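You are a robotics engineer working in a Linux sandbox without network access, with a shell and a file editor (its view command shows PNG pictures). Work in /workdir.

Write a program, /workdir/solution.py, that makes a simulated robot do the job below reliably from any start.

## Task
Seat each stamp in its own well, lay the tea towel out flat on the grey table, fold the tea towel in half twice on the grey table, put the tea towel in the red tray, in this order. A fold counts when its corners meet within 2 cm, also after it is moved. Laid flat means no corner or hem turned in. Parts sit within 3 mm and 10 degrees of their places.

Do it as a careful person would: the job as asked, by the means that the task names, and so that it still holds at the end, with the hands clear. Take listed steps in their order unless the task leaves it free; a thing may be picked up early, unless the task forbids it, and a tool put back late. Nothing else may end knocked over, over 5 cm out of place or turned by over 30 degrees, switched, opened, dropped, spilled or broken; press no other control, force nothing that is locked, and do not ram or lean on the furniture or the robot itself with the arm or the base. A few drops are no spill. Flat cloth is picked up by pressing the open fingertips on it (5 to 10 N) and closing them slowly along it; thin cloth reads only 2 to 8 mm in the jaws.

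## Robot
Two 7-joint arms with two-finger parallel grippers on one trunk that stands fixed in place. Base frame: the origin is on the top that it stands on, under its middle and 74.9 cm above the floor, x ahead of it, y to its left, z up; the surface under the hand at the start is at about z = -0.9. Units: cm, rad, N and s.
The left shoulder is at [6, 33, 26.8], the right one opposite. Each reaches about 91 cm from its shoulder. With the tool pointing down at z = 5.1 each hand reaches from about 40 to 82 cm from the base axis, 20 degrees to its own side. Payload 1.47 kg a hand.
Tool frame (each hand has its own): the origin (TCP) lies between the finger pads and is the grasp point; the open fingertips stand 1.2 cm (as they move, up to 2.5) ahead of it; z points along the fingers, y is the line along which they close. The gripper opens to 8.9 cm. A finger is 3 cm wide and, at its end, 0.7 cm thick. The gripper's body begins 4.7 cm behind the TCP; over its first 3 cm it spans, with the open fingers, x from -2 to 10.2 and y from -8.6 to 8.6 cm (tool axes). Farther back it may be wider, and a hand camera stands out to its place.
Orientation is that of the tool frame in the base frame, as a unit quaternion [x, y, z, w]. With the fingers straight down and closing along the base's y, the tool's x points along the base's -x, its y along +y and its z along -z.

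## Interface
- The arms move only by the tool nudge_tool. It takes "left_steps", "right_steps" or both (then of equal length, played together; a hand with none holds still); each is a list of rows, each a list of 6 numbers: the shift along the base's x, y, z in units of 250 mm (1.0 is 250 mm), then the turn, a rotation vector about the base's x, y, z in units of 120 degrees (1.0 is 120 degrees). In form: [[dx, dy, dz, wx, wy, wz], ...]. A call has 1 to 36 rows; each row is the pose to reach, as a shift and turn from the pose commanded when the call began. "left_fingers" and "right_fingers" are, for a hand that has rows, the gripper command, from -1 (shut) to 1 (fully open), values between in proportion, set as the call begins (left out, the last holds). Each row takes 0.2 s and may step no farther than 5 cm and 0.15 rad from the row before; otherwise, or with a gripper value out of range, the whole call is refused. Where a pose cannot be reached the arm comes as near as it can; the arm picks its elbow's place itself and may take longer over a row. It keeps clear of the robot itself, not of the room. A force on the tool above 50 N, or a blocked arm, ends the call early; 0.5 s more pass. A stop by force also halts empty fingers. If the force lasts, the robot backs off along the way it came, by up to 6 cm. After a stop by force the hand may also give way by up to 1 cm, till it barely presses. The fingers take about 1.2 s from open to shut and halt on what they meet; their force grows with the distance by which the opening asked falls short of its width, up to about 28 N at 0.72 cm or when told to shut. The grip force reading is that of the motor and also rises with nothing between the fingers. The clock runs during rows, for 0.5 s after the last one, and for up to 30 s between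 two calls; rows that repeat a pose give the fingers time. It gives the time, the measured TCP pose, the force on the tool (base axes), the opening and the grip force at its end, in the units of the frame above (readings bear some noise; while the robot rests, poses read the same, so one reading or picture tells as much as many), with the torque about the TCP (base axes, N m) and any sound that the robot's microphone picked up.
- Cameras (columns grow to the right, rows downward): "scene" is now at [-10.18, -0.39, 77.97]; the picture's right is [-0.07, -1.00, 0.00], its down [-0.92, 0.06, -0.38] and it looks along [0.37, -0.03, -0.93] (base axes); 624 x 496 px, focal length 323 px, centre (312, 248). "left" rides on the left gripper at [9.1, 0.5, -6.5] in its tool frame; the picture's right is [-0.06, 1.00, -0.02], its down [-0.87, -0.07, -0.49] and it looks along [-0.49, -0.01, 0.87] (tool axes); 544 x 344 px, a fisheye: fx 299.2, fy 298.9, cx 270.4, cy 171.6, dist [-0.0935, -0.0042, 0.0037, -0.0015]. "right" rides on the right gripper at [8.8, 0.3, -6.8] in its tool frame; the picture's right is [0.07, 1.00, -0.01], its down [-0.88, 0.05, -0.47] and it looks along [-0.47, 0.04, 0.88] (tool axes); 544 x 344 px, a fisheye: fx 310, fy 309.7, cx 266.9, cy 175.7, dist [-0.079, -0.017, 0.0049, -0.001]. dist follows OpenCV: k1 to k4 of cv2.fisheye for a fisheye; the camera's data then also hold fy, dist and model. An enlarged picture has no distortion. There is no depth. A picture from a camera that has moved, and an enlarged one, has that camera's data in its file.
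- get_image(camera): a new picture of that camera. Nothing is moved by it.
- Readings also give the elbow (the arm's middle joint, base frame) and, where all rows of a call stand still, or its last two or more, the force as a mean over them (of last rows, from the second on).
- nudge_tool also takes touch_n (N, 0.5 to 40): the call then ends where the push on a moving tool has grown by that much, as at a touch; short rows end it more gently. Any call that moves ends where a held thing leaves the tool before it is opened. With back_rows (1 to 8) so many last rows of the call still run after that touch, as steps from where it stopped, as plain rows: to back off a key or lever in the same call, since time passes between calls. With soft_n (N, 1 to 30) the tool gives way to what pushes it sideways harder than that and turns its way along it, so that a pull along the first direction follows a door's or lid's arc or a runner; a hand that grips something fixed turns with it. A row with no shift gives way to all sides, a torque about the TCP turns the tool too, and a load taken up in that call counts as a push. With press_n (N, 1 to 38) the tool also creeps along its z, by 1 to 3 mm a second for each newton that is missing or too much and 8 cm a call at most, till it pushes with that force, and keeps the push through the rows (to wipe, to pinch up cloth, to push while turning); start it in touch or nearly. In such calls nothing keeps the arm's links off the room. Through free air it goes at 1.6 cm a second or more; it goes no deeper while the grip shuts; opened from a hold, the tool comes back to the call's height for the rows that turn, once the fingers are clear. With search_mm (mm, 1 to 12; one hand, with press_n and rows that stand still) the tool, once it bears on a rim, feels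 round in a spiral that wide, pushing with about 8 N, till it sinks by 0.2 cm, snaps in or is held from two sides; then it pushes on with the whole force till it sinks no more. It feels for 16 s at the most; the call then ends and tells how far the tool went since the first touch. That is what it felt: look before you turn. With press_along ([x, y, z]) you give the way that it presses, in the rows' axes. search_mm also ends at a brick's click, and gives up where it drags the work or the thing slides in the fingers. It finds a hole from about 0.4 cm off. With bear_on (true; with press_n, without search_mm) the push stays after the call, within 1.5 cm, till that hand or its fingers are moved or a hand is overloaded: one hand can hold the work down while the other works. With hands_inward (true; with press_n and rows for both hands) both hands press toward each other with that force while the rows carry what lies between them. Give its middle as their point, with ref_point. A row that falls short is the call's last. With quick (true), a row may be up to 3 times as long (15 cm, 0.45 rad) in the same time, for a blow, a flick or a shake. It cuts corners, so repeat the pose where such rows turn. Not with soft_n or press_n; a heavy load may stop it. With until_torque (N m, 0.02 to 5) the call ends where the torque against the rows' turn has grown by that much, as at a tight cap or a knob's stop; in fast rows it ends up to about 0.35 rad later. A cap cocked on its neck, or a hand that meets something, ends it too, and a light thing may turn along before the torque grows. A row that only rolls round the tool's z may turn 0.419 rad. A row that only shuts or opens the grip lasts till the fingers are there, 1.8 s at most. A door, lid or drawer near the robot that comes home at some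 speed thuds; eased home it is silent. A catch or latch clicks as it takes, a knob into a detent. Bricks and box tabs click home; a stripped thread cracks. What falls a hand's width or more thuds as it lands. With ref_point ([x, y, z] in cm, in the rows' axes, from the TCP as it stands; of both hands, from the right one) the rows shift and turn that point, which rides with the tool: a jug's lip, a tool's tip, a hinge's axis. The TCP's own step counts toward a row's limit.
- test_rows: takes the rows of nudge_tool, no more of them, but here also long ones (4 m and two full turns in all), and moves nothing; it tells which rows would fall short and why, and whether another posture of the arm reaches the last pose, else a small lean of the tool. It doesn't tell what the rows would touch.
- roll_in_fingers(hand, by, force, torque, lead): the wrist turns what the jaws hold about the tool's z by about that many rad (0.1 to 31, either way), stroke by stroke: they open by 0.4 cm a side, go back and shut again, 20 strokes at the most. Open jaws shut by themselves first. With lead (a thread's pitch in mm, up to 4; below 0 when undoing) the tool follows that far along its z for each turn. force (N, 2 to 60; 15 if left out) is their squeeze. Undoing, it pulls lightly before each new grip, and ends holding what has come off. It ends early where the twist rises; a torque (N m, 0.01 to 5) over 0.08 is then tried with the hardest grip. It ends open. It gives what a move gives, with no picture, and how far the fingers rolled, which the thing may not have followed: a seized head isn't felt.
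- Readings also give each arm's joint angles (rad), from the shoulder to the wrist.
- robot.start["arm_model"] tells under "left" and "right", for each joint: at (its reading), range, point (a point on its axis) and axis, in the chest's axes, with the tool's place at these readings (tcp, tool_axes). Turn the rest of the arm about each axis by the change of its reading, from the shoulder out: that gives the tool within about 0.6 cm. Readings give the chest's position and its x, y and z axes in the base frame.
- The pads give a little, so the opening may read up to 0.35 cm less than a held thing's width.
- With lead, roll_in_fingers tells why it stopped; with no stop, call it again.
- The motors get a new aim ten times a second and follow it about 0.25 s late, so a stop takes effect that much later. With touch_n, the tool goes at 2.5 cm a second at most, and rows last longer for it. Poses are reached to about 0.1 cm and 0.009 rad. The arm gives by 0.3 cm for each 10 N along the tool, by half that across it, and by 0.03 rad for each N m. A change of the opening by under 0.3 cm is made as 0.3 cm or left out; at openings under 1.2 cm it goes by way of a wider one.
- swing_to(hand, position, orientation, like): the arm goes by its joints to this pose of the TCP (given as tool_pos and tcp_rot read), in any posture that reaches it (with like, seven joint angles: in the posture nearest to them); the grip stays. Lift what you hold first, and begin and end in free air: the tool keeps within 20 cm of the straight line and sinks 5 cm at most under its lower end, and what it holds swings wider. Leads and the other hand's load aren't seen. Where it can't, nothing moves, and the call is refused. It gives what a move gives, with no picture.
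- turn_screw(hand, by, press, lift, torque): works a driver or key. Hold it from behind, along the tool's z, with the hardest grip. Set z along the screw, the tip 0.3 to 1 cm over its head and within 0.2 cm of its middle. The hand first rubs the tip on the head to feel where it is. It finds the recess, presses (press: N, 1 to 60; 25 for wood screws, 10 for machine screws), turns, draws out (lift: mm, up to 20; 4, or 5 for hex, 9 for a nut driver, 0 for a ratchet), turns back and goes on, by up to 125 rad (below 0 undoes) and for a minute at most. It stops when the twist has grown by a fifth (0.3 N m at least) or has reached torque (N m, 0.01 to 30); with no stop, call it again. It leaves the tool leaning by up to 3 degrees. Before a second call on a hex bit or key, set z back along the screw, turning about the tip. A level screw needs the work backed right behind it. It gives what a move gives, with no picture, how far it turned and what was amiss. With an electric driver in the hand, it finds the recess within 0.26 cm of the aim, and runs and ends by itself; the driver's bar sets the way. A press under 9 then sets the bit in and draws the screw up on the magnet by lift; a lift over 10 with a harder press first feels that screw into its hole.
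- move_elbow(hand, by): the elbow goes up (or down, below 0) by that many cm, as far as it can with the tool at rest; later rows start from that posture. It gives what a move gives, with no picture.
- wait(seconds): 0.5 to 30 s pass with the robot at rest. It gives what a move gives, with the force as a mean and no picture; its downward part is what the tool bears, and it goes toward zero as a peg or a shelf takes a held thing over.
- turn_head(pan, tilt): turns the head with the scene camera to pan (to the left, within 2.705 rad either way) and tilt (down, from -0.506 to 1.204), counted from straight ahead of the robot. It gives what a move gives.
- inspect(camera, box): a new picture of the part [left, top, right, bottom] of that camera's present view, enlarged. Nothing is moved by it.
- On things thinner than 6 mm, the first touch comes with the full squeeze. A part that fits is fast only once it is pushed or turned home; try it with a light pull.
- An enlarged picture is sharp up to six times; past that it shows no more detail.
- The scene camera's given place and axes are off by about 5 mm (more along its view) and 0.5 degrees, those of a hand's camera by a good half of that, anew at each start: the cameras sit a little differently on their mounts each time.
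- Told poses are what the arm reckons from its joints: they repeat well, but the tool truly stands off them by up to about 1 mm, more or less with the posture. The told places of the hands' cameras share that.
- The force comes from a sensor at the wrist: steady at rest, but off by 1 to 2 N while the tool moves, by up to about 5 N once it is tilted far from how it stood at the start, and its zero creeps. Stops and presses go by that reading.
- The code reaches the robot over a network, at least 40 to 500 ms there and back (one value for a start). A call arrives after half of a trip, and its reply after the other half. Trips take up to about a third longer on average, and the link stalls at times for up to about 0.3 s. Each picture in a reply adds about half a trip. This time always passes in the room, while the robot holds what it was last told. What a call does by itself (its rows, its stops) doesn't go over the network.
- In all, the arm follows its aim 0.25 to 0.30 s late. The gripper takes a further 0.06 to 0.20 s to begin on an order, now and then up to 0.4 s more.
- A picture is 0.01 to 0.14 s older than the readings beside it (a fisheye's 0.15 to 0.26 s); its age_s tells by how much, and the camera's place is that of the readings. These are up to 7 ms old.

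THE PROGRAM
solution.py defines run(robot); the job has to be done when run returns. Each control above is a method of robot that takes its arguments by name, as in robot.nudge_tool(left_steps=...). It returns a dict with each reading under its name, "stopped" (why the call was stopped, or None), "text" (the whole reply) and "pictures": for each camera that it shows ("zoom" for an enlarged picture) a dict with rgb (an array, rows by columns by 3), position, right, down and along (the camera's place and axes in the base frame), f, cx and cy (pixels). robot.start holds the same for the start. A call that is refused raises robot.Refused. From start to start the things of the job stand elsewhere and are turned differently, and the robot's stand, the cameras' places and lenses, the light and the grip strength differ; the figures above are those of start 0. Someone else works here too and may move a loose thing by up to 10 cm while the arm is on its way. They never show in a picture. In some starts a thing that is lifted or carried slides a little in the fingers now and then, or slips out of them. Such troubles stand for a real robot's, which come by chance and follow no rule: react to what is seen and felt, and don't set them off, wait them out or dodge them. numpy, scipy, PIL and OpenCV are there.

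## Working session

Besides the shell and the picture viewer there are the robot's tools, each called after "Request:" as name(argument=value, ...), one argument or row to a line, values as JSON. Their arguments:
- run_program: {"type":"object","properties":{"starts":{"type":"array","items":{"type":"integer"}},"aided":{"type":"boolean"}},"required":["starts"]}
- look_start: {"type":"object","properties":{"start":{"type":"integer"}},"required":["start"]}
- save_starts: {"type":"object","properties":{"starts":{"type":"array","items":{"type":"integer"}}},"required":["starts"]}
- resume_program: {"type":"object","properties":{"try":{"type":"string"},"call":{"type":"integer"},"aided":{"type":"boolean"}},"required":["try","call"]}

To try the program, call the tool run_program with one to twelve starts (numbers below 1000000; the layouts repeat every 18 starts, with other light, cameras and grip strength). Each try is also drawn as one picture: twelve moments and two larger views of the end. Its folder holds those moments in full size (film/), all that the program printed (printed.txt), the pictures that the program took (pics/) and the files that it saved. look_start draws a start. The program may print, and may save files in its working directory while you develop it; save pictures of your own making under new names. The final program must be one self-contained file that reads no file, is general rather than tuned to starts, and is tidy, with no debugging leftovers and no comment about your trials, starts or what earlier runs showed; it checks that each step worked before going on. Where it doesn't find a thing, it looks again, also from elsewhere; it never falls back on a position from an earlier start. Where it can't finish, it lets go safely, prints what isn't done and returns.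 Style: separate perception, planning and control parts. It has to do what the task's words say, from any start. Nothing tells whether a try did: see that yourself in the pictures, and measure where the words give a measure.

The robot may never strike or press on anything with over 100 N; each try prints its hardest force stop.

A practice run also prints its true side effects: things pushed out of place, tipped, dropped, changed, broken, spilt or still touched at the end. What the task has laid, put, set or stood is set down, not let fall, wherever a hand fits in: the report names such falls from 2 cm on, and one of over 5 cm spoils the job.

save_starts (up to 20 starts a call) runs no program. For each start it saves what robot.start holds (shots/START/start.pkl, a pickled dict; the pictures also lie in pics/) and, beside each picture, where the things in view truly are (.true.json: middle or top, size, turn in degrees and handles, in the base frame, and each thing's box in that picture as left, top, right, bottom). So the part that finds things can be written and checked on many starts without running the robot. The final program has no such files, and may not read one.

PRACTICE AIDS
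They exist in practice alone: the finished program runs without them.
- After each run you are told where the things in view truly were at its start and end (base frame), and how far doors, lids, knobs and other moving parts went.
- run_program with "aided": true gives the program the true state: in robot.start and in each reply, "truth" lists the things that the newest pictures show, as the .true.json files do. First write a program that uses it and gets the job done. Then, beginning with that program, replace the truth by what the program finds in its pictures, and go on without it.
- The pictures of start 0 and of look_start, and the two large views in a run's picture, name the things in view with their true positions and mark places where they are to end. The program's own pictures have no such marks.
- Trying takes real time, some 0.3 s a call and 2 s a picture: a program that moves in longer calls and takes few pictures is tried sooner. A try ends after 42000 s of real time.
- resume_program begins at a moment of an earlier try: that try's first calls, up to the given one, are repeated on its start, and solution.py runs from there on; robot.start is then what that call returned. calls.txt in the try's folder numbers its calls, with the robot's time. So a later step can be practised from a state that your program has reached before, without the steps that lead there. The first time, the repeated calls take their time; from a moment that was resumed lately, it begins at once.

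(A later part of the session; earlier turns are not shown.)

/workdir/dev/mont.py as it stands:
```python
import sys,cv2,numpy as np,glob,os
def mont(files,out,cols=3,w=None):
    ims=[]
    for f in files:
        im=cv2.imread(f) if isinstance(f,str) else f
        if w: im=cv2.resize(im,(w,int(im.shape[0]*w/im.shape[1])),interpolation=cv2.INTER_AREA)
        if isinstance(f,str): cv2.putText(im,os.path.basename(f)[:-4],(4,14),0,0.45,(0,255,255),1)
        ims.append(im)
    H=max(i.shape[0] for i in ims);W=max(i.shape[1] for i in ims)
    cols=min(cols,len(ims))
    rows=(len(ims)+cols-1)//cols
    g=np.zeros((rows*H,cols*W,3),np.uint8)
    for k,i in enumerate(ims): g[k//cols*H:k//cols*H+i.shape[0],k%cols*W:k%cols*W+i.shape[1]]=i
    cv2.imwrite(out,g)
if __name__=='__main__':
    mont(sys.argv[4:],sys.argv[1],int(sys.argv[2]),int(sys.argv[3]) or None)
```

Request:
run_program(
  starts=[0,1,2,4,5,7,9,13],
  aided=true,
)

```text
start 0: the program ran to its end; ended at 88 s after 41 calls; force stops 0; side effects: gift tray was pushed out of place; tea towel is still touched; picture: runs/010_start0/film.png
truly, at the start (base frame, cm): yellow star stamp middle [43.3, -37.0, 1.5], turned -107.0 degrees; green triangle stamp middle [55.4, -27.8, 0.9], turned 21.0 degrees; red round stamp middle [46.7, -48.6, 1.5], turned -44.0 degrees; blue square stamp middle [51.2, -38.5, 1.5], turned 173.0 degrees; teal hexagon stamp middle [43.4, -27.2, 1.2], turned -131.0 degrees; pink heart stamp middle [43.1, -43.0, 1.5], turned -142.0 degrees; tea towel middle [33.8, -5.0, 1.4], its own corners [[20.1, -6.8, -0.8], [34.8, -9.8, -0.8], [43.3, 0.2, -0.8], [29.3, -6.7, 5.5]], 21% lying open; grey table top [21.6, -2.6, -0.9], turned -93.0 degrees; red tray top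 [43.3, 22.5, -0.5], turned -76.0 degrees; grey project board middle [39.6, -37.8, -0.4], turned 75.0 degrees; wooden stamp holder middle [33.4, -36.2, 0.4], turned 75.0 degrees; red tray middle [43.3, 22.5, 0.6], turned 104.0 degrees
truly, at the end (base frame, cm): yellow star stamp middle [43.3, -37.0, 1.5], turned -107.0 degrees; green triangle stamp middle [55.4, -27.8, 0.9], turned 21.0 degrees; red round stamp middle [46.7, -48.6, 1.5], turned -44.0 degrees; blue square stamp middle [51.2, -38.5, 1.5], turned 173.0 degrees; teal hexagon stamp middle [43.4, -27.2, 1.2], turned -131.0 degrees; pink heart stamp middle [43.1, -43.0, 1.5], turned -142.0 degrees; tea towel middle [31.4, -1.3, 3.5], its own corners [[28.9, 27.5, 9.1], [45.3, -8.2, -0.5], [29.4, -29.3, 7.4], [42.2, 5.7, -0.8]], 33% lying open; grey table top [21.6, -2.6, -0.9], turned -93.0 degrees; red tray top [43.2, 33.9, -0.5], turned -76.0 degrees; wooden stamp holder middle [33.4, -36.2, 0.4], turned 75.0 degrees; grey project board middle [39.6, -37.8, -0.4], turned 75.0 degrees; red tray middle [43.2, 33.9, 0.6], turned 104.0 degrees

start 1: the program ran to its end; ended at 336 s after 178 calls; force stops 0; side effects: none; picture: runs/010_start1/film.png
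truly, at the start (base frame, cm): yellow star stamp middle [42.1, -38.3, 2.0], turned 102.0 degrees; green triangle stamp middle [56.6, -28.7, 1.4], turned -71.0 degrees; red round stamp middle [44.3, -45.3, 2.0], turned 54.0 degrees; blue square stamp middle [47.6, -29.3, 2.0], turned 0.0 degrees; teal hexagon stamp middle [41.4, -30.6, 2.0], turned 18.0 degrees; pink heart stamp middle [54.4, -41.9, 2.0], turned 113.0 degrees; tea towel middle [36.3, 5.9, 1.3], its own corners [[22.9, 2.3, -0.5], [39.0, 1.6, -0.5], [46.1, 12.9, -0.5], [31.4, 5.8, 3.9]], 23% lying open; grey table top [19.7, -2.9, -0.6], turned -90.0 degrees; red tray top [38.5, 32.2, -0.2], turned -90.0 degrees; wooden stamp holder middle [32.7, -39.7, 1.1], turned 102.0 degrees; grey project board middle [39.2, -38.3, -0.1], turned 102.0 degrees; red tray middle [38.5, 32.2, 0.8], turned 90.0 degrees
truly, at the end (base frame, cm): yellow star stamp middle [42.1, -38.3, 2.0], turned 102.0 degrees; green triangle stamp middle [56.6, -28.7, 1.4], turned -71.0 degrees; red round stamp middle [44.3, -45.3, 2.0], turned 54.0 degrees; blue square stamp middle [47.6, -29.3, 2.0], turned 0.0 degrees; teal hexagon stamp middle [41.4, -30.6, 2.0], turned 18.0 degrees; pink heart stamp middle [54.4, -41.9, 2.0], turned 113.0 degrees; tea towel middle [31.1, -0.5, 0.1], its own corners [[40.6, -11.0, -0.5], [44.3, 5.6, 1.4], [46.0, 6.8, 0.0], [29.8, -14.3, -0.4]], 37% lying open; grey table top [19.7, -2.9, -0.6], turned -90.0 degrees; red tray top [38.5, 32.2, -0.2], turned -90.0 degrees; red tray middle [38.5, 32.2, 0.8], turned 90.0 degrees; grey project board middle [39.2, -38.3, -0.1], turned 102.0 degrees; wooden stamp holder middle [32.7, -39.7, 1.1], turned 102.0 degrees

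start 2: the program ran to its end; ended at 354 s after 185 calls; force stops 0; side effects: none; picture: runs/010_start2/film.png
truly, at the start (base frame, cm): yellow star stamp middle [49.7, -34.0, 2.2], turned 21.0 degrees; green triangle stamp middle [58.6, -19.7, 1.9], turned 123.0 degrees; red round stamp middle [49.4, -40.4, 2.2], turned -21.0 degrees; blue square stamp middle [57.6, -31.6, 2.2], turned -57.0 degrees; teal hexagon stamp middle [51.3, -19.8, 1.9], turned -162.0 degrees; pink heart stamp middle [59.4, -39.6, 2.2], turned 71.0 degrees; tea towel middle [39.2, 2.0, 1.4], its own corners [[27.4, -6.5, -0.3], [43.1, -2.3, -0.3], [45.6, 11.1, -0.3], [32.5, 9.3, -0.1]], 27% lying open; grey table top [21.4, 0.0, -0.4], turned -84.0 degrees; red tray top [35.9, 33.0, 0.0], turned -75.0 degrees; wooden stamp holder middle [37.9, -35.3, 0.9], turned 105.0 degrees; grey project board middle [44.7, -33.5, 0.1], turned 105.0 degrees; red tray middle [35.9, 33.0, 1.0], turned 105.0 degrees
truly, at the end (base frame, cm): yellow star stamp middle [49.7, -34.0, 2.2], turned 21.0 degrees; green triangle stamp middle [58.6, -19.7, 1.9], turned 123.0 degrees; red round stamp middle [49.4, -40.4, 2.2], turned -21.0 degrees; blue square stamp middle [57.6, -31.6, 2.2], turned -57.0 degrees; teal hexagon stamp middle [51.3, -19.8, 1.9], turned -162.0 degrees; pink heart stamp middle [59.4, -39.6, 2.2], turned 71.0 degrees; tea towel middle [32.6, 5.1, 0.7], its own corners [[27.6, 11.7, 0.9], [41.1, -8.1, 3.3], [26.6, -13.0, -0.1], [39.4, 19.9, -0.2]], 41% lying open; grey table top [21.4, 0.0, -0.4], turned -84.0 degrees; red tray top [36.1, 37.3, 0.0], turned -75.0 degrees; grey project board middle [44.7, -33.5, 0.1], turned 105.0 degrees; wooden stamp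 holder middle [37.9, -35.3, 0.9], turned 105.0 degrees; red tray middle [36.1, 37.3, 1.0], turned 105.0 degrees

start 4: the program ran to its end; ended at 158 s after 72 calls; force stops 0; side effects: gift tray was pushed out of place; tea towel is still touched; picture: runs/010_start4/film.png
truly, at the start (base frame, cm): yellow star stamp middle [41.8, -48.9, 1.9], turned 172.0 degrees; green triangle stamp middle [41.2, -27.4, 2.3], turned 42.0 degrees; red round stamp middle [43.4, -41.4, 2.3], turned -165.0 degrees; blue square stamp middle [54.6, -38.5, 2.3], turned -65.0 degrees; teal hexagon stamp middle [54.2, -28.6, 2.3], turned -143.0 degrees; pink heart stamp middle [55.2, -47.7, 1.7], turned -115.0 degrees; tea towel middle [38.8, -6.3, 1.9], its own corners [[24.3, -9.8, 0.0], [41.5, -11.2, 0.0], [48.3, 0.5, 0.0], [35.0, -0.5, 0.1]], 23% lying open; grey table top [22.4, -1.8, -0.1], turned -94.0 degrees; red tray top [41.0, 23.9, 0.3], turned -87.0 degrees; wooden stamp holder middle [32.8, -37.4, 1.2], turned 94.0 degrees; grey project board middle [40.0, -36.9, 0.4], turned 94.0 degrees; red tray middle [41.0, 23.9, 1.4], turned 93.0 degrees
truly, at the end (base frame, cm): yellow star stamp middle [41.8, -48.9, 1.9], turned 172.0 degrees; green triangle stamp middle [41.2, -27.4, 2.3], turned 42.0 degrees; red round stamp middle [43.4, -41.4, 2.3], turned -165.0 degrees; blue square stamp middle [54.6, -38.5, 2.3], turned -65.0 degrees; teal hexagon stamp middle [54.2, -28.6, 2.3], turned -143.0 degrees; pink heart stamp middle [55.2, -47.7, 1.7], turned -115.0 degrees; tea towel middle [30.9, -1.3, 5.8], its own corners [[29.0, 26.1, 10.6], [42.0, -10.5, 0.6], [29.1, -28.8, 10.7], [35.6, 5.6, 0.0]], 30% lying open; grey table top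 [22.4, -1.8, -0.1], turned -94.0 degrees; red tray top [41.2, 30.5, 0.3], turned -88.0 degrees; wooden stamp holder middle [32.8, -37.4, 1.2], turned 94.0 degrees; red tray middle [41.2, 30.5, 1.4], turned 92.0 degrees; grey project board middle [40.0, -36.9, 0.4], turned 94.0 degrees

start 5: the program ran to its end; ended at 161 s after 99 calls; force stops 0; side effects: gift tray was pushed out of place; picture: runs/010_start5/film.png
truly, at the start (base frame, cm): yellow star stamp middle [42.9, -33.9, 1.7], turned 98.0 degrees; green triangle stamp middle [46.4, -44.1, 1.7], turned -27.0 degrees; red round stamp middle [44.5, -38.9, 1.7], turned 155.0 degrees; blue square stamp middle [51.3, -44.1, 1.7], turned 30.0 degrees; teal hexagon stamp middle [52.2, -35.2, 1.7], turned 96.0 degrees; pink heart stamp middle [54.3, -46.7, 1.7], turned -57.0 degrees; tea towel middle [31.9, -6.5, 0.9], its own corners [[17.9, -12.1, -0.9], [33.5, -11.4, -0.8], [42.2, 0.8, -0.9], [24.5, -0.9, -0.7]], 26% lying open; grey table top [18.4, -6.3, -0.9], turned -90.0 degrees; red tray top [38.6, 23.5, -0.5], turned -103.0 degrees; wooden stamp holder middle [31.3, -43.0, 0.8], turned 105.0 degrees; grey project board middle [38.4, -41.1, -0.4], turned 105.0 degrees; red tray middle [38.6, 23.5, 0.6], turned 77.0 degrees
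truly, at the end (base frame, cm): yellow star stamp middle [42.9, -33.9, 1.7], turned 98.0 degrees; green triangle stamp middle [46.4, -44.1, 1.7], turned -27.0 degrees; red round stamp middle [44.5, -38.9, 1.7], turned 155.0 degrees; blue square stamp middle [51.3, -44.1, 1.7], turned 30.0 degrees; teal hexagon stamp middle [52.2, -35.2, 1.7], turned 96.0 degrees; pink heart stamp middle [54.3, -46.7, 1.7], turned -57.0 degrees; tea towel middle [20.7, 9.8, -0.1], its own corners [[41.0, 11.7, -0.5], [12.5, 15.8, -0.8], [22.4, 2.8, -0.8], [21.9, 9.1, -0.7]], 30% lying open; grey table top [18.4, -6.3, -0.9], turned -90.0 degrees; red tray top [38.2, 33.4, -0.5], turned -102.0 degrees; red tray middle [38.2, 33.4, 0.6], turned 78.0 degrees; grey project board middle [38.4, -41.1, -0.4], turned 105.0 degrees; wooden stamp holder middle [31.3, -43.0, 0.8], turned 105.0 degrees; dauber middle [44.9, 66.9, 1.7], turned -90.0 degrees

start 7: the program ran to its end; ended at 330 s after 168 calls; force stops 0; side effects: gift tray was pushed out of place; picture: runs/010_start7/film.png
truly, at the start (base frame, cm): yellow star stamp middle [44.3, -30.9, 1.7], turned -177.0 degrees; green triangle stamp middle [55.9, -26.2, 1.0], turned 146.0 degrees; red round stamp middle [43.6, -37.9, 1.7], turned -130.0 degrees; blue square stamp middle [54.2, -35.8, 1.7], turned 77.0 degrees; teal hexagon stamp middle [44.0, -42.8, 1.7], turned 8.0 degrees; pink heart stamp middle [51.0, -41.9, 1.7], turned 76.0 degrees; tea towel middle [31.4, -1.1, 1.5], its own corners [[18.7, -6.5, -0.7], [34.2, -5.1, -0.7], [39.2, 7.2, -0.7], [26.7, 3.7, -0.7]], 20% lying open; grey table top [20.1, -3.5, -0.8], turned -87.0 degrees; red tray top [39.9, 23.5, -0.4], turned -104.0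 degrees; wooden stamp holder middle [33.4, -39.0, 0.5], turned 98.0 degrees; grey project board middle [40.4, -38.0, -0.2], turned 98.0 degrees; red tray middle [39.9, 23.5, 0.6], turned 76.0 degrees
truly, at the end (base frame, cm): yellow star stamp middle [31.1, -25.1, 0.6], turned -57.0 degrees; green triangle stamp middle [55.9, -26.2, 1.0], turned 146.0 degrees; red round stamp middle [43.1, -37.9, 1.7], turned -111.0 degrees; blue square stamp middle [54.2, -35.8, 1.7], turned 77.0 degrees; teal hexagon stamp middle [44.0, -42.8, 1.7], turned 8.0 degrees; pink heart stamp middle [51.0, -41.9, 1.7], turned 76.0 degrees; tea towel middle [40.4, -17.8, 0.6], its own corners [[23.5, -14.9, -0.4], [39.9, -28.4, -0.7], [50.4, -13.9, -0.6], [37.3, -29.1, 1.8]], 27% lying open; grey table top [20.1, -3.5, -0.8], turned -87.0 degrees; red tray top [39.9, 34.1, -0.4], turned -104.0 degrees; red tray middle [39.9, 34.1, 0.6], turned 76.0 degrees; grey project board middle [40.4, -38.0, -0.2], turned 98.0 degrees; wooden stamp holder middle [33.4, -39.0, 0.5], turned 98.0 degrees

start 9: the program ran to its end; ended at 89 s after 39 calls; force stops 0; side effects: tea towel is still touched; picture: runs/010_start9/film.png
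truly, at the start (base frame, cm): yellow star stamp middle [48.2, -24.7, 2.1], turned 135.0 degrees; green triangle stamp middle [41.2, -26.3, 2.1], turned -85.0 degrees; red round stamp middle [41.3, -38.6, 2.1], turned -21.0 degrees; blue square stamp middle [48.0, -33.7, 2.1], turned 98.0 degrees; teal hexagon stamp middle [44.2, -20.2, 1.9], turned 154.0 degrees; pink heart stamp middle [51.8, -38.6, 2.1], turned 177.0 degrees; tea towel middle [40.8, 6.3, 1.6], its own corners [[27.7, 0.5, -0.3], [43.6, 2.3, -0.3], [49.1, 14.1, -0.3], [34.0, 6.7, 1.8]], 21% lying open; grey table top [19.3, 3.1, -0.4], turned -90.0 degrees; red tray top [42.4, 31.9, 0.0], turned -87.0 degrees; grey project board middle [38.2, -31.7, 0.2], turned 92.0 degrees; wooden stamp holder middle [31.3, -31.9, 1.0], turned 92.0 degrees; red tray middle [42.4, 31.9, 1.1], turned 93.0 degrees
truly, at the end (base frame, cm): yellow star stamp middle [48.2, -24.7, 2.1], turned 135.0 degrees; green triangle stamp middle [41.2, -26.3, 2.1], turned -85.0 degrees; red round stamp middle [41.3, -38.6, 2.1], turned -21.0 degrees; blue square stamp middle [48.0, -33.7, 2.1], turned 98.0 degrees; teal hexagon stamp middle [44.2, -20.2, 1.9], turned 154.0 degrees; pink heart stamp middle [51.8, -38.6, 2.1], turned 177.0 degrees; tea towel middle [31.8, 2.3, 3.9], its own corners [[29.0, 30.5, 10.0], [43.9, -5.1, 1.0], [29.0, -26.0, 10.0], [44.4, 10.4, -0.3]], 36% lying open; grey table top [19.3, 3.1, -0.4], turned -90.0 degrees; red tray top [42.6, 34.1, 0.0], turned -88.0 degrees; wooden stamp holder middle [31.3, -31.9, 1.0], turned 92.0 degrees; grey project board middle [38.2, -31.7, 0.2], turned 92.0 degrees; red tray middle [42.6, 34.1, 1.1], turned 92.0 degrees

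start 13: the program ran to its end; ended at 118 s after 74 calls; force stops 0; side effects: gift tray was pushed out of place; picture: runs/010_start13/film.png
truly, at the start (base frame, cm): yellow star stamp middle [49.1, -45.7, 1.8], turned 59.0 degrees; green triangle stamp middle [54.8, -34.2, 1.3], turned 81.0 degrees; red round stamp middle [42.9, -51.0, 1.7], turned -143.0 degrees; blue square stamp middle [47.1, -37.9, 1.8], turned 73.0 degrees; teal hexagon stamp middle [44.0, -32.1, 1.8], turned 153.0 degrees; pink heart stamp middle [42.3, -38.6, 1.8], turned 48.0 degrees; tea towel middle [35.1, -4.3, 1.5], its own corners [[21.5, -7.3, -0.6], [34.2, -10.3, -0.6], [43.0, 4.0, -0.6], [28.8, -4.9, 4.6]], 20% lying open; grey table top [21.9, -3.3, -0.7], turned -95.0 degrees; red tray top [45.7, 23.0, -0.3], turned -87.0 degrees; wooden stamp holder middle [30.3, -40.1, 0.6], turned 90.0 degrees; grey project board middle [37.4, -40.1, -0.2], turned 90.0 degrees; red tray middle [45.7, 23.0, 0.9], turned 93.0 degrees
truly, at the end (base frame, cm): yellow star stamp middle [49.1, -45.7, 1.8], turned 59.0 degrees; green triangle stamp middle [54.8, -34.2, 1.3], turned 81.0 degrees; red round stamp middle [42.9, -51.0, 1.7], turned -143.0 degrees; blue square stamp middle [47.1, -37.9, 1.8], turned 73.0 degrees; teal hexagon stamp middle [44.0, -32.1, 1.8], turned 153.0 degrees; pink heart stamp middle [42.3, -38.6, 1.8], turned 48.0 degrees; tea towel middle [36.6, -4.2, 0.6], its own corners [[26.5, -19.0, -0.6], [36.1, -12.0, -0.6], [42.1, 4.4, -0.6], [36.2, 0.2, 1.5]], 27% lying open; grey table top [21.9, -3.3, -0.7], turned -95.0 degrees; red tray top [45.8, 31.8, -0.3], turned -87.0 degrees; red tray middle [45.8, 31.8, 0.9], turned 93.0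 degrees; grey project board middle [37.4, -40.1, -0.2], turned 90.0 degrees; wooden stamp holder middle [30.3, -40.1, 0.6], turned 90.0 degrees; dauber middle [54.8, 67.3, 1.9], turned -95.0 degrees
```

```bash
cd /workdir; for s in 0 5 13; do echo == $s; cut -c1-210 runs/010_start$s/log.txt; done; cat runs/010*/log.txt | grep PINCH | cut -d' ' -f3- | sort -k4,4 | cut -c7-
```

```text
== 0
[3 t=0] lane -21.402537750747165 -1 59.89884947224313
[6 t=7] tray Box(centre=array([43.02, 22.01]), size=array([30.72, 22.48]), yaw=np.float64(0.2510025832000751)) {'name': 'red tray', 'centre': [43.3, 22.5, 0.6], 'size': [22.4, 29.2, 2.8], 'yaw': 104.0, 'tilt': 
[8 t=14] tray grip 0.29 25.2 [0.4 0.8 0.4]
[9 t=16] tray moved 11.693150244098378 [0.5 0.2 0.1]
[14 t=22] heap TRUE [[20.1, -6.8, -0.8], [34.8, -9.8, -0.8], [43.3, 0.2, -0.8], [29.3, -6.7, 5.5]] 0.21 6.2
[14 t=22]    seen 297 [([20.6, -7.2], 0.93, 'l'), ([26.4, -13.0], 0.25, 'l'), ([48.8, -1.0], 0.07, 'l'), ([42.7, 2.7], 0.2, 'l'), ([25.6, -2.1], 0.36, 'r')]
[16 t=26]    refined [19.88 -6.23] 0.88 left
[23 t=42] PINCH heap mode 2 w 3.0 left F0 3.1 z0 2.7 closed 0.29 4.9 6.7 lifted 0.29 4.4 dt 13.7
[27 t=55] kite TRUE [[62.2, 9.9, 11.1], [34.8, -2.9, -0.8], [15.4, -3.2, -0.8], [43.2, 2.9, -0.8]] 0.37 11.5
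[27 t=55]    seen 568 [([14.4, -3.4], 0.33, 'l'), ([62.3, 6.3], 0.18, 'l'), ([62.6, 12.2], 0.13, 'r'), ([14.7, 2.3], 0.5, 'r')]
[29 t=59]    refined [13.62 -4.04] 0.24 left
[36 t=74] PINCH kite mode 2 w 3.0 right F0 5.0 z0 2.71 closed 0.23 5.3 1.6 lifted 0.23 4.9 dt 12.8
[39 t=83] stretch 46.0 -> 53.9 [-0.3 -2.3 -0.3] [-0.1  2.8 -0.3] False
[41 t=87] Traceback (most recent call last):
  File "solution.py", line 620, in run
    try: s.flatten(); break
         ~~~~~~~~~^^
  File "solution.py", line 564, in flatten
    s.towel("crown")
    ~~~~~~~^^^^^^^^^
  File "solution.py", line 487, in towel
    m = towel_mask(pl, ok); o = pl.outline(m); cs = find_corners(pl, o); towel_log(tag)
                                ~~~~~~~~~~^^^
  File "solution.py", line 305, in outline
    line = max(contours, key=cv2.contourArea)[:, 0, ::-1] * self.cell + self.low
           ~~~^^^^^^^^^^^^^^^^^^^^^^^^^^^^^^^
ValueError: max() iterable argument is empty

== 5
[3 t=0] lane -22.6835669500892 -1 57.4
[6 t=7] tray Box(centre=array([38.43, 22.34]), size=array([31.63, 22.93]), yaw=np.float64(-0.21866922762920715)) {'name': 'red tray', 'centre': [38.6, 23.5, 0.6], 'size': [22.2, 30.7, 3.0], 'yaw': 77.0, 'tilt':
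[8 t=11] tray grip 0.29 25.2 [ 0.4  0.4 -0.2]
[9 t=13] tray moved 11.284709466293643 [ 0.3  0.  -0.4]
[14 t=18] heap TRUE [[17.9, -12.1, -0.9], [33.5, -11.4, -0.8], [42.2, 0.8, -0.9], [24.5, -0.9, -0.7]] 0.26 6.5
[14 t=18]    seen 364 [([18.6, -13.1], 0.9, 'l'), ([24.8, -16.6], 0.25, 'l'), ([38.7, -15.2], 0.82, 'l'), ([47.3, -2.0], 0.21, 'r')]
[17 t=26]    refined [ 17.76 -12.34] 0.89 left
[24 t=35] PINCH heap mode 3 w 3.0 left F0 1.6 z0 2.62 closed 0.23 28.3 3.7 lifted 0.23 28.2 dt 7.8
[28 t=49] kite TRUE [[62.4, 9.9, 11.5], [30.3, 1.2, -0.8], [19.0, -5.6, -0.9], [38.1, 1.6, -0.9]] 0.36 11.6
[28 t=49]    seen 518 [([19.2, -10.1], 0.82, 'l'), ([58.2, 1.7], 0.16, 'l'), ([58.2, 9.8], 0.12, 'l')]
[30 t=52]    refined [18.93 -9.81] 0.91 left
[34 t=62] PINCH kite mode 1 w 3.0 right F0 3.4 z0 2.71 closed 0.23 9.0 3.9 lifted 0.23 8.6 dt 7.7
[37 t=70] stretch 42.8 -> 50.2 [ 0.4 -2.3 -0.6] [ 0.   2.1 -0.4] True
[39 t=74] crown TRUE [[28.9, 25.8, 9.6], [38.4, -12.3, 0.9], [30.2, -29.5, 4.4], [45.4, 7.4, -0.8]] 0.34 9.7
[39 t=74]    seen 43 [([31.8, -25.8], 0.33, 'l'), ([32.3, 15.3], 0.08, 'r')]
[45 t=83] spread TRUE [[29.0, 25.8, 9.7], [37.4, -10.6, 0.9], [29.4, -19.7, 0.5], [46.3, 8.2, -0.8]] 0.41 9.7
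[45 t=83]    seen 587 [([31.0, -21.1], 0.91, 'l'), ([33.5, -19.5], 0.26, 'r'), ([39.0, -11.5], 0.92, 'l'), ([47.3, 7.4], 0.9, 'r'), ([44.6, 19.9], 0.43, 'l'), ([44.3, 23.6], 0.4, 'r'), ([40.5, 26.4], 0.23, 'l')
[47 t=86]    refined [46.38  7.71] 0.89 right
[51 t=92] PINCH spread mode 0 w 3.0 right F0 3.2 z0 2.63 closed 0.0 22.3 6.5 lifted 0.0 22.7 dt 4.1
[53 t=93]    refined [47.3   8.09] 0.91 right
[57 t=99] PINCH spread mode 0 w 3.0 right F0 1.2 z0 2.63 closed 0.17 27.6 6.9 lifted 0.17 28.6 dt 3.6
[60 t=106] stretch 21.9 -> 27.7 [ 0.3 -1.6 -1. ] [-0.3  2.1 -0.3] True
[62 t=108] hang TRUE [[11.4, 14.5, 41.7], [2.8, 12.8, 2.9], [7.4, -14.1, -0.5], [12.0, -15.6, 40.4]] 0.12 41.7
[63 t=110]   STOP stopped in row 6 (right hand): the held thing left the tool; the commanded pose is now the measured one
[63 t=110] SETBACK lost [0.2, 0.0]
[73 t=125] heap TRUE [[41.0, 11.7, -0.5], [12.5, 15.8, -0.8], [22.4, 2.8, -0.8], [21.9, 9.1, -0.7]] 0.3 2.2
[73 t=125]    seen 414 [([43.0, 10.8], 0.3, 'l'), ([9.9, 17.9], 0.44, 'l')]
[75 t=129]    refined [ 9.18 19.49] 0.33 left
[76 t=131]   SHORT left [ 9.86 16.98  2.2 ] 4.9789744607265645 at [10.09 16.49  4.76] -1.29 go take
[79 t=135] PINCH heap mode 0 w 3.0 left F0 -0.2 z0 5.32 closed 0.0 22.0 -0.4 lifted 0.0 21.9 dt 3.5
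[81 t=136]    refined [ 9.18 19.34] 0.34 left
[82 t=137]   SHORT left [ 9.88 16.84  2.2 ] 4.985491770396667 at [ 9.9  16.85  5.73] -1.3 go take
[88 t=145] PINCH heap mode 3 w 3.0 left F0 -0.2 z0 6.42 closed 0.0 22.2 -0.4 lifted 0.0 22.2 dt 7.8
[90 t=146]    refined [ 9.21 19.3 ] 0.34 left
[91 t=148]   SHORT left [ 9.92 16.8   2.2 ] 4.988039879123869 at [ 9.92 16.73  5.48] -1.3 go take
[94 t=151] PINCH heap mode 1 w 3.0 left F0 -0.5 z0 6.15 closed 0.0 22.3 -0.5 lifted 0.0 23.2 dt 3.6
[94 t=151] SETBACK no grip
== 13
[3 t=0] lane -24.450000000000003 -1 59.85037897388539
[6 t=8] tray Box(centre=array([45.42, 22.74]), size=array([32.54, 23.98]), yaw=np.float64(0.05708081328994291)) {'name': 'red tray', 'centre': [45.7, 23.0, 0.9], 'size': [23.6, 30.8, 3.2], 'yaw': 93.0, 'tilt': 
[8 t=13] tray grip 0.33 25.0 [0.  0.3 0. ]
[9 t=14] tray moved 9.162247329911255 [-0.1 -0.6  0.8]
[14 t=21] heap TRUE [[21.5, -7.3, -0.6], [34.2, -10.3, -0.6], [43.0, 4.0, -0.6], [28.8, -4.9, 4.6]] 0.2 5.8
[14 t=21]    seen 290 [([27.2, -13.1], 0.17, 'l'), ([42.3, -10.6], 0.49, 'l'), ([47.2, 3.4], 0.11, 'l'), ([42.2, 4.0], 0.27, 'l'), ([26.1, -0.5], 0.77, 'r'), ([22.0, -7.4], 0.91, 'l')]
[17 t=29]    refined [21.41 -7.47] 0.9 left
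[24 t=39] PINCH heap mode 2 w 3.0 left F0 6.9 z0 2.84 closed 0.0 21.7 4.7 lifted 0.0 21.3 dt 7.9
[26 t=40]    refined [21.38 -9.57] 0.91 left
[33 t=50] PINCH heap mode 2 w 3.0 left F0 6.2 z0 2.83 closed 0.0 21.0 5.0 lifted 0.0 20.7 dt 7.9
[35 t=51]    refined [ 21.91 -12.1 ] 0.89 left
[39 t=58] PINCH heap mode 0 w 3.0 left F0 5.1 z0 2.83 closed 0.0 20.8 6.0 lifted 0.0 20.9 dt 4.4
[39 t=58] SETBACK no grip
[46 t=73] heap TRUE [[22.8, -14.1, -0.6], [34.7, -10.8, -0.6], [43.0, 4.0, -0.6], [31.4, -4.9, 1.5]] 0.23 4.4
[46 t=73]    seen 330 [([23.2, -14.3], 0.91, 'l'), ([30.5, -16.8], 0.26, 'l'), ([41.8, -10.9], 0.41, 'l'), ([47.0, 3.5], 0.08, 'l'), ([25.1, -0.4], 0.23, 'r')]
[49 t=80]    refined [ 22.83 -14.32] 0.9 left
[53 t=87] PINCH heap mode 1 w 3.0 left F0 6.8 z0 2.85 closed 0.0 20.3 5.2 lifted 0.0 20.5 dt 4.1
[55 t=88]    refined [ 23.93 -16.13] 0.9 left
[59 t=94] PINCH heap mode 0 w 3.0 left F0 5.0 z0 2.86 closed 0.0 21.2 4.9 lifted 0.0 21.7 dt 4.0
[61 t=95]    refined [ 25.27 -17.83] 0.89 left
[68 t=105] PINCH heap mode 2 w 3.0 left F0 6.7 z0 2.83 closed 0.0 22.0 4.7 lifted 0.0 21.9 dt 7.5
[68 t=105] SETBACK no grip
heap mode 0 w 3.0 left F0 -0.2 z0 5.32 closed 0.0 22.0 -0.4 lifted 0.0 21.9 dt 3.5
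heap mode 0 w 3.0 left F0 3.7 z0 2.68 closed 0.29 3.5 5.8 lifted 0.29 3.6 dt 8.0
heap mode 0 w 3.0 left F0 4.3 z0 2.68 closed 0.03 0.7 6.7 lifted 0.0 0.1 dt 8.9
heap mode 0 w 3.0 left F0 5.0 z0 2.71 closed 0.67 8.5 6.3 lifted 0.25 27.6 dt 8.2
heap mode 0 w 3.0 left F0 5.0 z0 2.86 closed 0.0 21.2 4.9 lifted 0.0 21.7 dt 4.0
heap mode 0 w 3.0 left F0 5.1 z0 2.83 closed 0.0 20.8 6.0 lifted 0.0 20.9 dt 4.4
kite mode 0 w 3.0 right F0 5.3 z0 2.67 closed 0.0 0.8 4.6 lifted 0.0 0.1 dt 7.9
kite mode 0 w 3.0 right F0 5.5 z0 2.74 closed 0.25 6.2 3.7 lifted 0.25 6.1 dt 8.5
kite mode 0 w 3.0 right F0 6.5 z0 2.74 closed 0.36 27.6 8.1 lifted 0.36 27.7 dt 5.2
spread mode 0 w 3.0 right F0 1.2 z0 2.63 closed 0.17 27.6 6.9 lifted 0.17 28.6 dt 3.6
spread mode 0 w 3.0 right F0 2.7 z0 2.66 closed 0.36 7.8 7.0 lifted 0.23 5.1 dt 8.6
spread mode 0 w 3.0 right F0 3.2 z0 2.63 closed 0.0 22.3 6.5 lifted 0.0 22.7 dt 4.1
spread mode 0 w 3.0 right F0 4.0 z0 2.68 closed 0.36 4.8 7.2 lifted 0.29 4.2 dt 8.6
spread mode 0 w 3.0 right F0 4.1 z0 2.74 closed 0.25 6.2 5.1 lifted 0.25 6.1 dt 7.7
spread mode 0 w 3.0 right F0 5.8 z0 2.75 closed 0.41 28.5 7.6 lifted 0.36 27.7 dt 4.7
spread mode 0 w 3.0 right F0 6.3 z0 2.72 closed 0.08 2.0 5.5 lifted 0.03 0.0 dt 7.7
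spread mode 0 w 3.0 right F0 6.8 z0 3.2 closed 0.53 28.0 11.5 lifted 0.32 27.5 dt 4.0
heap mode 1 w 3.0 left F0 -0.5 z0 6.15 closed 0.0 22.3 -0.5 lifted 0.0 23.2 dt 3.6
heap mode 1 w 3.0 left F0 3.2 z0 2.65 closed 0.28 4.3 3.1 lifted 0.28 4.3 dt 7.7
heap mode 1 w 3.0 left F0 3.3 z0 2.72 closed 0.25 27.4 4.7 lifted 0.25 28.5 dt 5.2
heap mode 1 w 3.0 left F0 5.9 z0 2.68 closed 0.12 0.7 4.9 lifted 0.09 0.0 dt 8.2
heap mode 1 w 3.0 left F0 6.8 z0 2.85 closed 0.0 20.3 5.2 lifted 0.0 20.5 dt 4.1
heap mode 1 w 3.0 left F0 6.9 z0 2.83 closed 0.23 26.8 5.4 lifted 0.23 27.2 dt 4.0
kite mode 1 w 3.0 right F0 3.4 z0 2.71 closed 0.23 9.0 3.9 lifted 0.23 8.6 dt 7.7
kite mode 1 w 3.0 right F0 3.6 z0 2.76 closed 0.24 6.2 4.3 lifted 0.24 6.2 dt 8.5
spread mode 1 w 3.0 right F0 6.3 z0 2.81 closed 0.0 1.8 3.9 lifted 0.0 0.1 dt 7.7
heap mode 2 w 3.0 left F0 3.1 z0 2.7 closed 0.29 4.9 6.7 lifted 0.29 4.4 dt 13.7
heap mode 2 w 3.0 left F0 6.2 z0 2.83 closed 0.0 21.0 5.0 lifted 0.0 20.7 dt 7.9
heap mode 2 w 3.0 left F0 6.7 z0 2.83 closed 0.0 22.0 4.7 lifted 0.0 21.9 dt 7.5
heap mode 2 w 3.0 left F0 6.9 z0 2.84 closed 0.0 21.7 4.7 lifted 0.0 21.3 dt 7.9
kite mode 2 w 3.0 right F0 1.0 z0 2.68 closed 0.25 4.9 5.4 lifted 0.25 4.5 dt 13.2
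kite mode 2 w 3.0 right F0 3.6 z0 2.67 closed 0.29 4.0 3.9 lifted 0.29 3.5 dt 11.7
kite mode 2 w 3.0 right F0 5.0 z0 2.71 closed 0.23 5.3 1.6 lifted 0.23 4.9 dt 12.8
kite mode 2 w 3.0 right F0 7.9 z0 2.76 closed 0.59 16.6 9.3 lifted 0.24 6.5 dt 7.3
spread mode 2 w 3.0 right F0 2.4 z0 2.74 closed 0.32 6.9 5.5 lifted 0.32 7.6 dt 12.3
spread mode 2 w 3.0 right F0 5.3 z0 2.76 closed 0.17 28.3 5.6 lifted 0.11 28.7 dt 7.0
spread mode 2 w 3.0 right F0 5.4 z0 2.79 closed 0.08 1.7 4.8 lifted 0.0 0.1 dt 12.3
spread mode 2 w 3.0 right F0 5.6 z0 2.78 closed 0.41 6.9 5.7 lifted 0.17 26.5 dt 12.1
spread mode 2 w 3.0 right F0 5.8 z0 2.96 closed 0.11 2.1 5.0 lifted 0.03 0.1 dt 12.6
heap mode 3 w 3.0 left F0 -0.2 z0 6.42 closed 0.0 22.2 -0.4 lifted 0.0 22.2 dt 7.8
heap mode 3 w 3.0 left F0 1.6 z0 2.62 closed 0.23 28.3 3.7 lifted 0.23 28.2 dt 7.8
heap mode 3 w 3.0 left F0 3.2 z0 2.66 closed 0.0 21.7 3.1 lifted 0.0 21.7 dt 8.1
heap mode 3 w 3.0 left F0 3.2 z0 2.68 closed 0.0 23.0 3.3 lifted 0.0 22.0 dt 8.4
heap mode 3 w 3.0 left F0 3.7 z0 2.65 closed 0.23 27.6 3.6 lifted 0.23 27.4 dt 9.0
heap mode 3 w 3.0 left F0 4.5 z0 2.77 closed 0.24 28.1 2.8 lifted 0.24 27.9 dt 8.0
kite mode 3 w 3.0 right F0 3.3 z0 2.68 closed 0.31 3.0 3.0 lifted 0.25 27.8 dt 7.1
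kite mode 3 w 3.0 right F0 6.0 z0 2.73 closed 0.2 27.1 1.5 lifted 0.2 26.7 dt 7.7
spread mode 3 w 3.0 right F0 3.4 z0 2.81 closed 0.17 27.3 1.5 lifted 0.17 27.9 dt 7.8
spread mode 3 w 3.0 right F0 4.0 z0 3.0 closed 0.2 28.3 3.7 lifted 0.2 28.0 dt 7.1
spread mode 3 w 3.0 right F0 5.1 z0 2.76 closed 0.55 4.0 2.1 lifted 0.23 26.7 dt 8.4
spread mode 3 w 3.0 right F0 5.8 z0 2.79 closed 0.41 4.2 2.1 lifted 0.23 26.6 dt 7.6
spread mode 3 w 3.0 right F0 5.9 z0 2.81 closed 0.0 22.1 0.5 lifted 0.0 21.9 dt 7.7
spread mode 3 w 3.0 right F0 6.0 z0 2.78 closed 0.71 7.6 4.1 lifted 0.24 28.0 dt 8.4
spread mode 3 w 3.0 right F0 6.2 z0 2.99 closed 0.23 26.6 2.0 lifted 0.23 27.3 dt 7.5
```

```bash
cd /workdir && for s in 1 2 7; do echo == $s; grep -E "TRUE|stretch|SETBACK|STOP|SHORT|Error" runs/010_start$s/log.txt | cut -c1-130; done; python3 dev/vw.py 10 0,5,2,7 "scene (kite|crown|spread|hang)" 4 390 0:4
```

```text
== 1
[8 t=10] heap TRUE [[22.9, 2.3, -0.5], [39.0, 1.6, -0.5], [46.1, 12.9, -0.5], [31.4, 5.8, 3.9]] 0.23 7.8
[19 t=38] kite TRUE [[58.3, 9.7, 3.6], [25.6, 2.6, 1.0], [23.6, -5.2, -0.5], [53.9, 5.2, -0.5]] 0.36 12.1
[31 t=60] stretch 39.1 -> 47.0 [-0.1 -2.6 -0.1] [-0.1  2.2 -0.5] True
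[33 t=64] crown TRUE [[29.4, 24.0, 3.0], [42.3, -14.9, -0.3], [27.9, -26.8, 5.2], [39.7, 12.1, -0.5]] 0.31 10.0
[39 t=75] spread TRUE [[29.0, 24.1, 2.9], [40.6, -14.0, -0.3], [30.9, -16.9, 1.3], [40.6, 13.7, -0.5]] 0.35 10.0
[51 t=97] stretch 36.6 -> 47.6 [-0.3 -2.8 -0.2] [ 0.2  2.6 -0.2] True
[53 t=101] crown TRUE [[29.2, 24.6, 3.3], [45.6, -12.5, -0.3], [30.5, -25.3, 8.0], [38.8, 11.3, -0.5]] 0.34 10.0
[58 t=109] spread TRUE [[28.0, 25.1, 3.7], [44.0, -12.0, -0.3], [29.4, -11.1, -0.3], [39.9, 13.4, -0.5]] 0.4 10.0
[79 t=147] stretch 39.2 -> 48.7 [-0.1 -2.3 -0.1] [ 0.3  2.  -0.2] True
[81 t=152] crown TRUE [[29.3, 24.9, 3.1], [44.0, -13.3, -0.3], [31.5, -25.1, 7.2], [39.9, 13.0, -0.5]] 0.35 10.1
[85 t=160] SETBACK no partner
[91 t=168] heap TRUE [[43.8, 11.4, -0.5], [42.8, -12.8, -0.3], [30.5, -11.1, -0.4], [41.0, 14.2, -0.5]] 0.36 3.2
[109 t=202] kite TRUE [[35.6, 1.5, -0.5], [62.3, 9.8, 10.3], [45.7, 7.4, -0.2], [15.3, 1.4, -0.1]] 0.41 11.5
[127 t=240] stretch 43.6 -> 53.4 [-0.3 -2.8 -0.3] [0.1 3.  0.1] True
[129 t=244] crown TRUE [[41.9, -8.3, -0.5], [26.6, 25.0, 6.9], [44.7, 6.7, 0.1], [29.0, -28.9, 8.8]] 0.37 9.9
[135 t=254] spread TRUE [[41.2, -8.1, -0.5], [26.4, 25.3, 7.3], [45.9, 7.7, -0.1], [24.7, -16.6, 0.8]] 0.44 9.5
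[147 t=278] stretch 40.5 -> 53.2 [-0.4 -2.2 -0.3] [0.3 2.5 0. ] True
[149 t=283] crown TRUE [[41.5, -9.8, -0.5], [26.6, 25.0, 6.9], [44.7, 6.5, 0.1], [28.9, -27.2, 9.8]] 0.37 11.0
[155 t=293] spread TRUE [[40.6, -9.3, -0.5], [26.5, 25.2, 7.3], [45.7, 7.1, 0.0], [24.5, -13.4, 2.8]] 0.44 9.5
[167 t=316] stretch 39.8 -> 50.7 [-0.3 -2.4 -0.3] [ 0.   2.4 -0.5] True
[169 t=321] crown TRUE [[41.6, -12.2, -0.5], [26.9, 23.3, 6.4], [44.5, 5.5, 0.2], [29.0, -25.1, 11.4]] 0.35 12.8
[173 t=328] SETBACK no partner
== 2
[14 t=17] heap TRUE [[27.4, -6.5, -0.3], [43.1, -2.3, -0.3], [45.6, 11.1, -0.3], [32.5, 9.3, -0.1]] 0.27 6.9
[25 t=48] kite TRUE [[62.2, 13.0, 12.2], [32.1, 13.3, -0.3], [21.1, -6.3, -0.3], [47.1, 11.3, 1.4]] 0.43 12.2
[32 t=64]   STOP stopped in row 5 (right hand): the arm was blocked (upper arm on something outside); the commanded pose is now th
[34 t=72] stretch 43.4 -> 49.7 [ 0.2 -2.4 -0.1] [ 0.1  2.1 -0.3] True
[36 t=76] crown TRUE [[29.0, 28.7, 10.1], [45.5, -5.3, 1.9], [31.6, -25.3, 7.7], [44.0, 8.0, -0.3]] 0.38 10.1
[42 t=87] spread TRUE [[29.0, 28.7, 10.1], [44.1, -5.2, 1.9], [33.1, -11.8, -0.1], [44.9, 8.4, -0.3]] 0.48 10.1
[52 t=101]   STOP stopped in row 5 (right hand): the arm was blocked (upper arm on something outside); the commanded pose is now t
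[54 t=108] stretch 40.5 -> 47.9 [ 0.  -2.3 -0.1] [0.1 2.  0. ] True
[56 t=112] crown TRUE [[29.0, 27.7, 10.1], [40.9, -10.0, 1.4], [29.5, -25.2, 4.6], [46.9, 10.9, -0.3]] 0.4 10.1
[61 t=121] spread TRUE [[29.0, 27.7, 10.1], [40.4, -8.9, 1.5], [32.6, -10.0, 2.5], [47.6, 11.6, -0.3]] 0.47 10.1
[82 t=158] stretch 39.6 -> 48.8 [ 0.2 -2.6 -0.4] [-0.1  2.3  0.2] True
[84 t=163] crown TRUE [[29.0, 28.3, 10.2], [38.5, -10.4, 0.5], [27.9, -22.5, 4.2], [47.3, 12.4, -0.3]] 0.4 10.2
[88 t=172] SETBACK no partner
[94 t=182] heap TRUE [[42.9, 9.5, 3.1], [38.0, -9.1, 0.6], [33.3, -5.2, 1.2], [48.0, 13.4, -0.3]] 0.42 3.5
[103 t=204] kite TRUE [[56.0, 5.2, 2.1], [37.7, 7.1, -0.1], [26.1, 0.0, -0.3], [58.6, 10.9, 0.3]] 0.41 12.7
[115 t=226] stretch 33.8 -> 41.7 [ 0.  -2.8 -0.2] [ 0.2  2.1 -0.1] True
[117 t=230] crown TRUE [[29.4, 10.8, 4.3], [44.1, -7.0, 3.3], [29.1, -20.5, 10.4], [34.8, 19.8, -0.3]] 0.39 10.6
[123 t=240] spread TRUE [[26.8, 12.8, 1.6], [42.1, -5.5, 3.3], [29.8, -10.7, 2.7], [36.3, 22.6, 0.4]] 0.46 10.7
[147 t=282] stretch 33.3 -> 42.5 [ 0.1 -2.5 -0.2] [-0.1  2.1  0.1] True
[149 t=286] crown TRUE [[28.7, 11.3, 4.1], [43.4, -7.9, 3.3], [31.2, -19.6, 6.4], [34.8, 20.4, -0.3]] 0.38 10.6
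[155 t=296] spread TRUE [[26.7, 12.8, 2.1], [42.0, -6.7, 3.3], [28.7, -13.6, 0.7], [36.0, 23.0, 0.0]] 0.46 10.7
[173 t=332] stretch 34.8 -> 40.9 [ 0.2 -2.6 -0.2] [0.4 1.9 0. ] True
[175 t=337] crown TRUE [[28.4, 10.4, 4.1], [42.4, -9.2, 3.3], [28.6, -16.2, 6.3], [34.6, 19.2, -0.3]] 0.37 10.7
[180 t=346] SETBACK no partner
== 7
[14 t=21] heap TRUE [[18.7, -6.5, -0.7], [34.2, -5.1, -0.7], [39.2, 7.2, -0.7], [26.7, 3.7, -0.7]] 0.2 5.9
[27 t=48] kite TRUE [[61.9, 9.5, 10.3], [33.7, 4.7, -0.7], [15.9, 0.4, -0.7], [44.6, 4.5, -0.7]] 0.35 11.6
[36 t=73] stretch 44.0 -> 51.9 [-0.2 -2.9 -0.3] [ 0.1  2.8 -0.4] True
[38 t=77] crown TRUE [[29.0, 26.3, 8.3], [44.5, -7.7, -0.1], [30.5, -29.6, 6.1], [39.0, 4.0, -0.7]] 0.32 9.7
[44 t=90] spread TRUE [[29.0, 26.3, 8.3], [44.0, -7.5, -0.1], [31.0, -13.3, -0.6], [39.8, 4.7, -0.6]] 0.42 9.5
[56 t=116] stretch 41.2 -> 47.8 [-0.1 -2.5 -0.4] [-0.1  2.8 -0.4] True
[58 t=120] crown TRUE [[29.1, 24.2, 8.3], [38.0, -13.8, -0.1], [32.6, -22.6, 7.8], [41.8, 3.4, -0.7]] 0.34 11.2
[63 t=130] spread TRUE [[29.1, 24.2, 8.3], [37.2, -12.0, -0.2], [31.6, -14.6, 2.5], [42.2, 4.0, -0.7]] 0.35 9.5
[72 t=148] stretch 37.2 -> 42.2 [ 0.2 -2.2 -0.1] [ 0.   2.5 -0.6] True
[74 t=153] crown TRUE [[29.1, 21.4, 8.3], [33.5, -18.7, -0.7], [29.2, -19.3, 9.3], [38.9, -1.5, -0.7]] 0.26 12.2
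[78 t=161] SETBACK no partner
[85 t=174] heap TRUE [[42.7, 7.4, 0.0], [33.1, -15.7, -0.1], [26.7, -13.7, 2.1], [39.7, 0.0, -0.7]] 0.31 5.4
[109 t=223] kite TRUE [[42.7, 7.5, 0.1], [33.9, -16.9, -0.7], [26.8, -15.3, 1.0], [40.5, -0.4, -0.7]] 0.31 4.7
[121 t=245] stretch 45.2 -> 54.1 [ 0.2 -0.1  0.1] [-0.1  0.4 -0.4] False
[123 t=249] crown TRUE [[42.1, -6.2, 0.5], [46.5, -38.5, 0.2], [32.4, -25.5, 6.0], [49.6, -9.8, -0.7]] 0.36 9.3
[129 t=259] spread TRUE [[42.8, -5.7, 0.2], [37.4, -32.1, 1.9], [31.1, -13.3, 1.3], [49.6, -9.9, -0.7]] 0.31 4.5
[141 t=279] stretch 50.7 -> 54.0 [ 0.3  0.  -0.1] [-0.1  0.2 -0.8] False
[143 t=283] crown TRUE [[49.9, -22.7, -0.7], [46.0, -29.9, 0.0], [39.2, -15.5, -0.5], [42.9, -31.9, 3.1]] 0.21 10.0
[148 t=291] spread TRUE [[46.7, -24.6, -0.6], [40.8, -29.7, 0.0], [41.2, -12.3, -0.5], [38.5, -23.4, 2.2]] 0.23 4.0
[157 t=308] stretch 51.4 -> 54.0 [0.3 0.  0. ] [-0.3  0.4 -0.4] False
[159 t=312] crown TRUE [[29.0, -30.4, 9.5], [40.9, -28.8, 0.1], [50.4, -13.9, -0.6], [47.8, -32.1, 0.6]] 0.21 10.1
[163 t=320] SETBACK no partner
14
```

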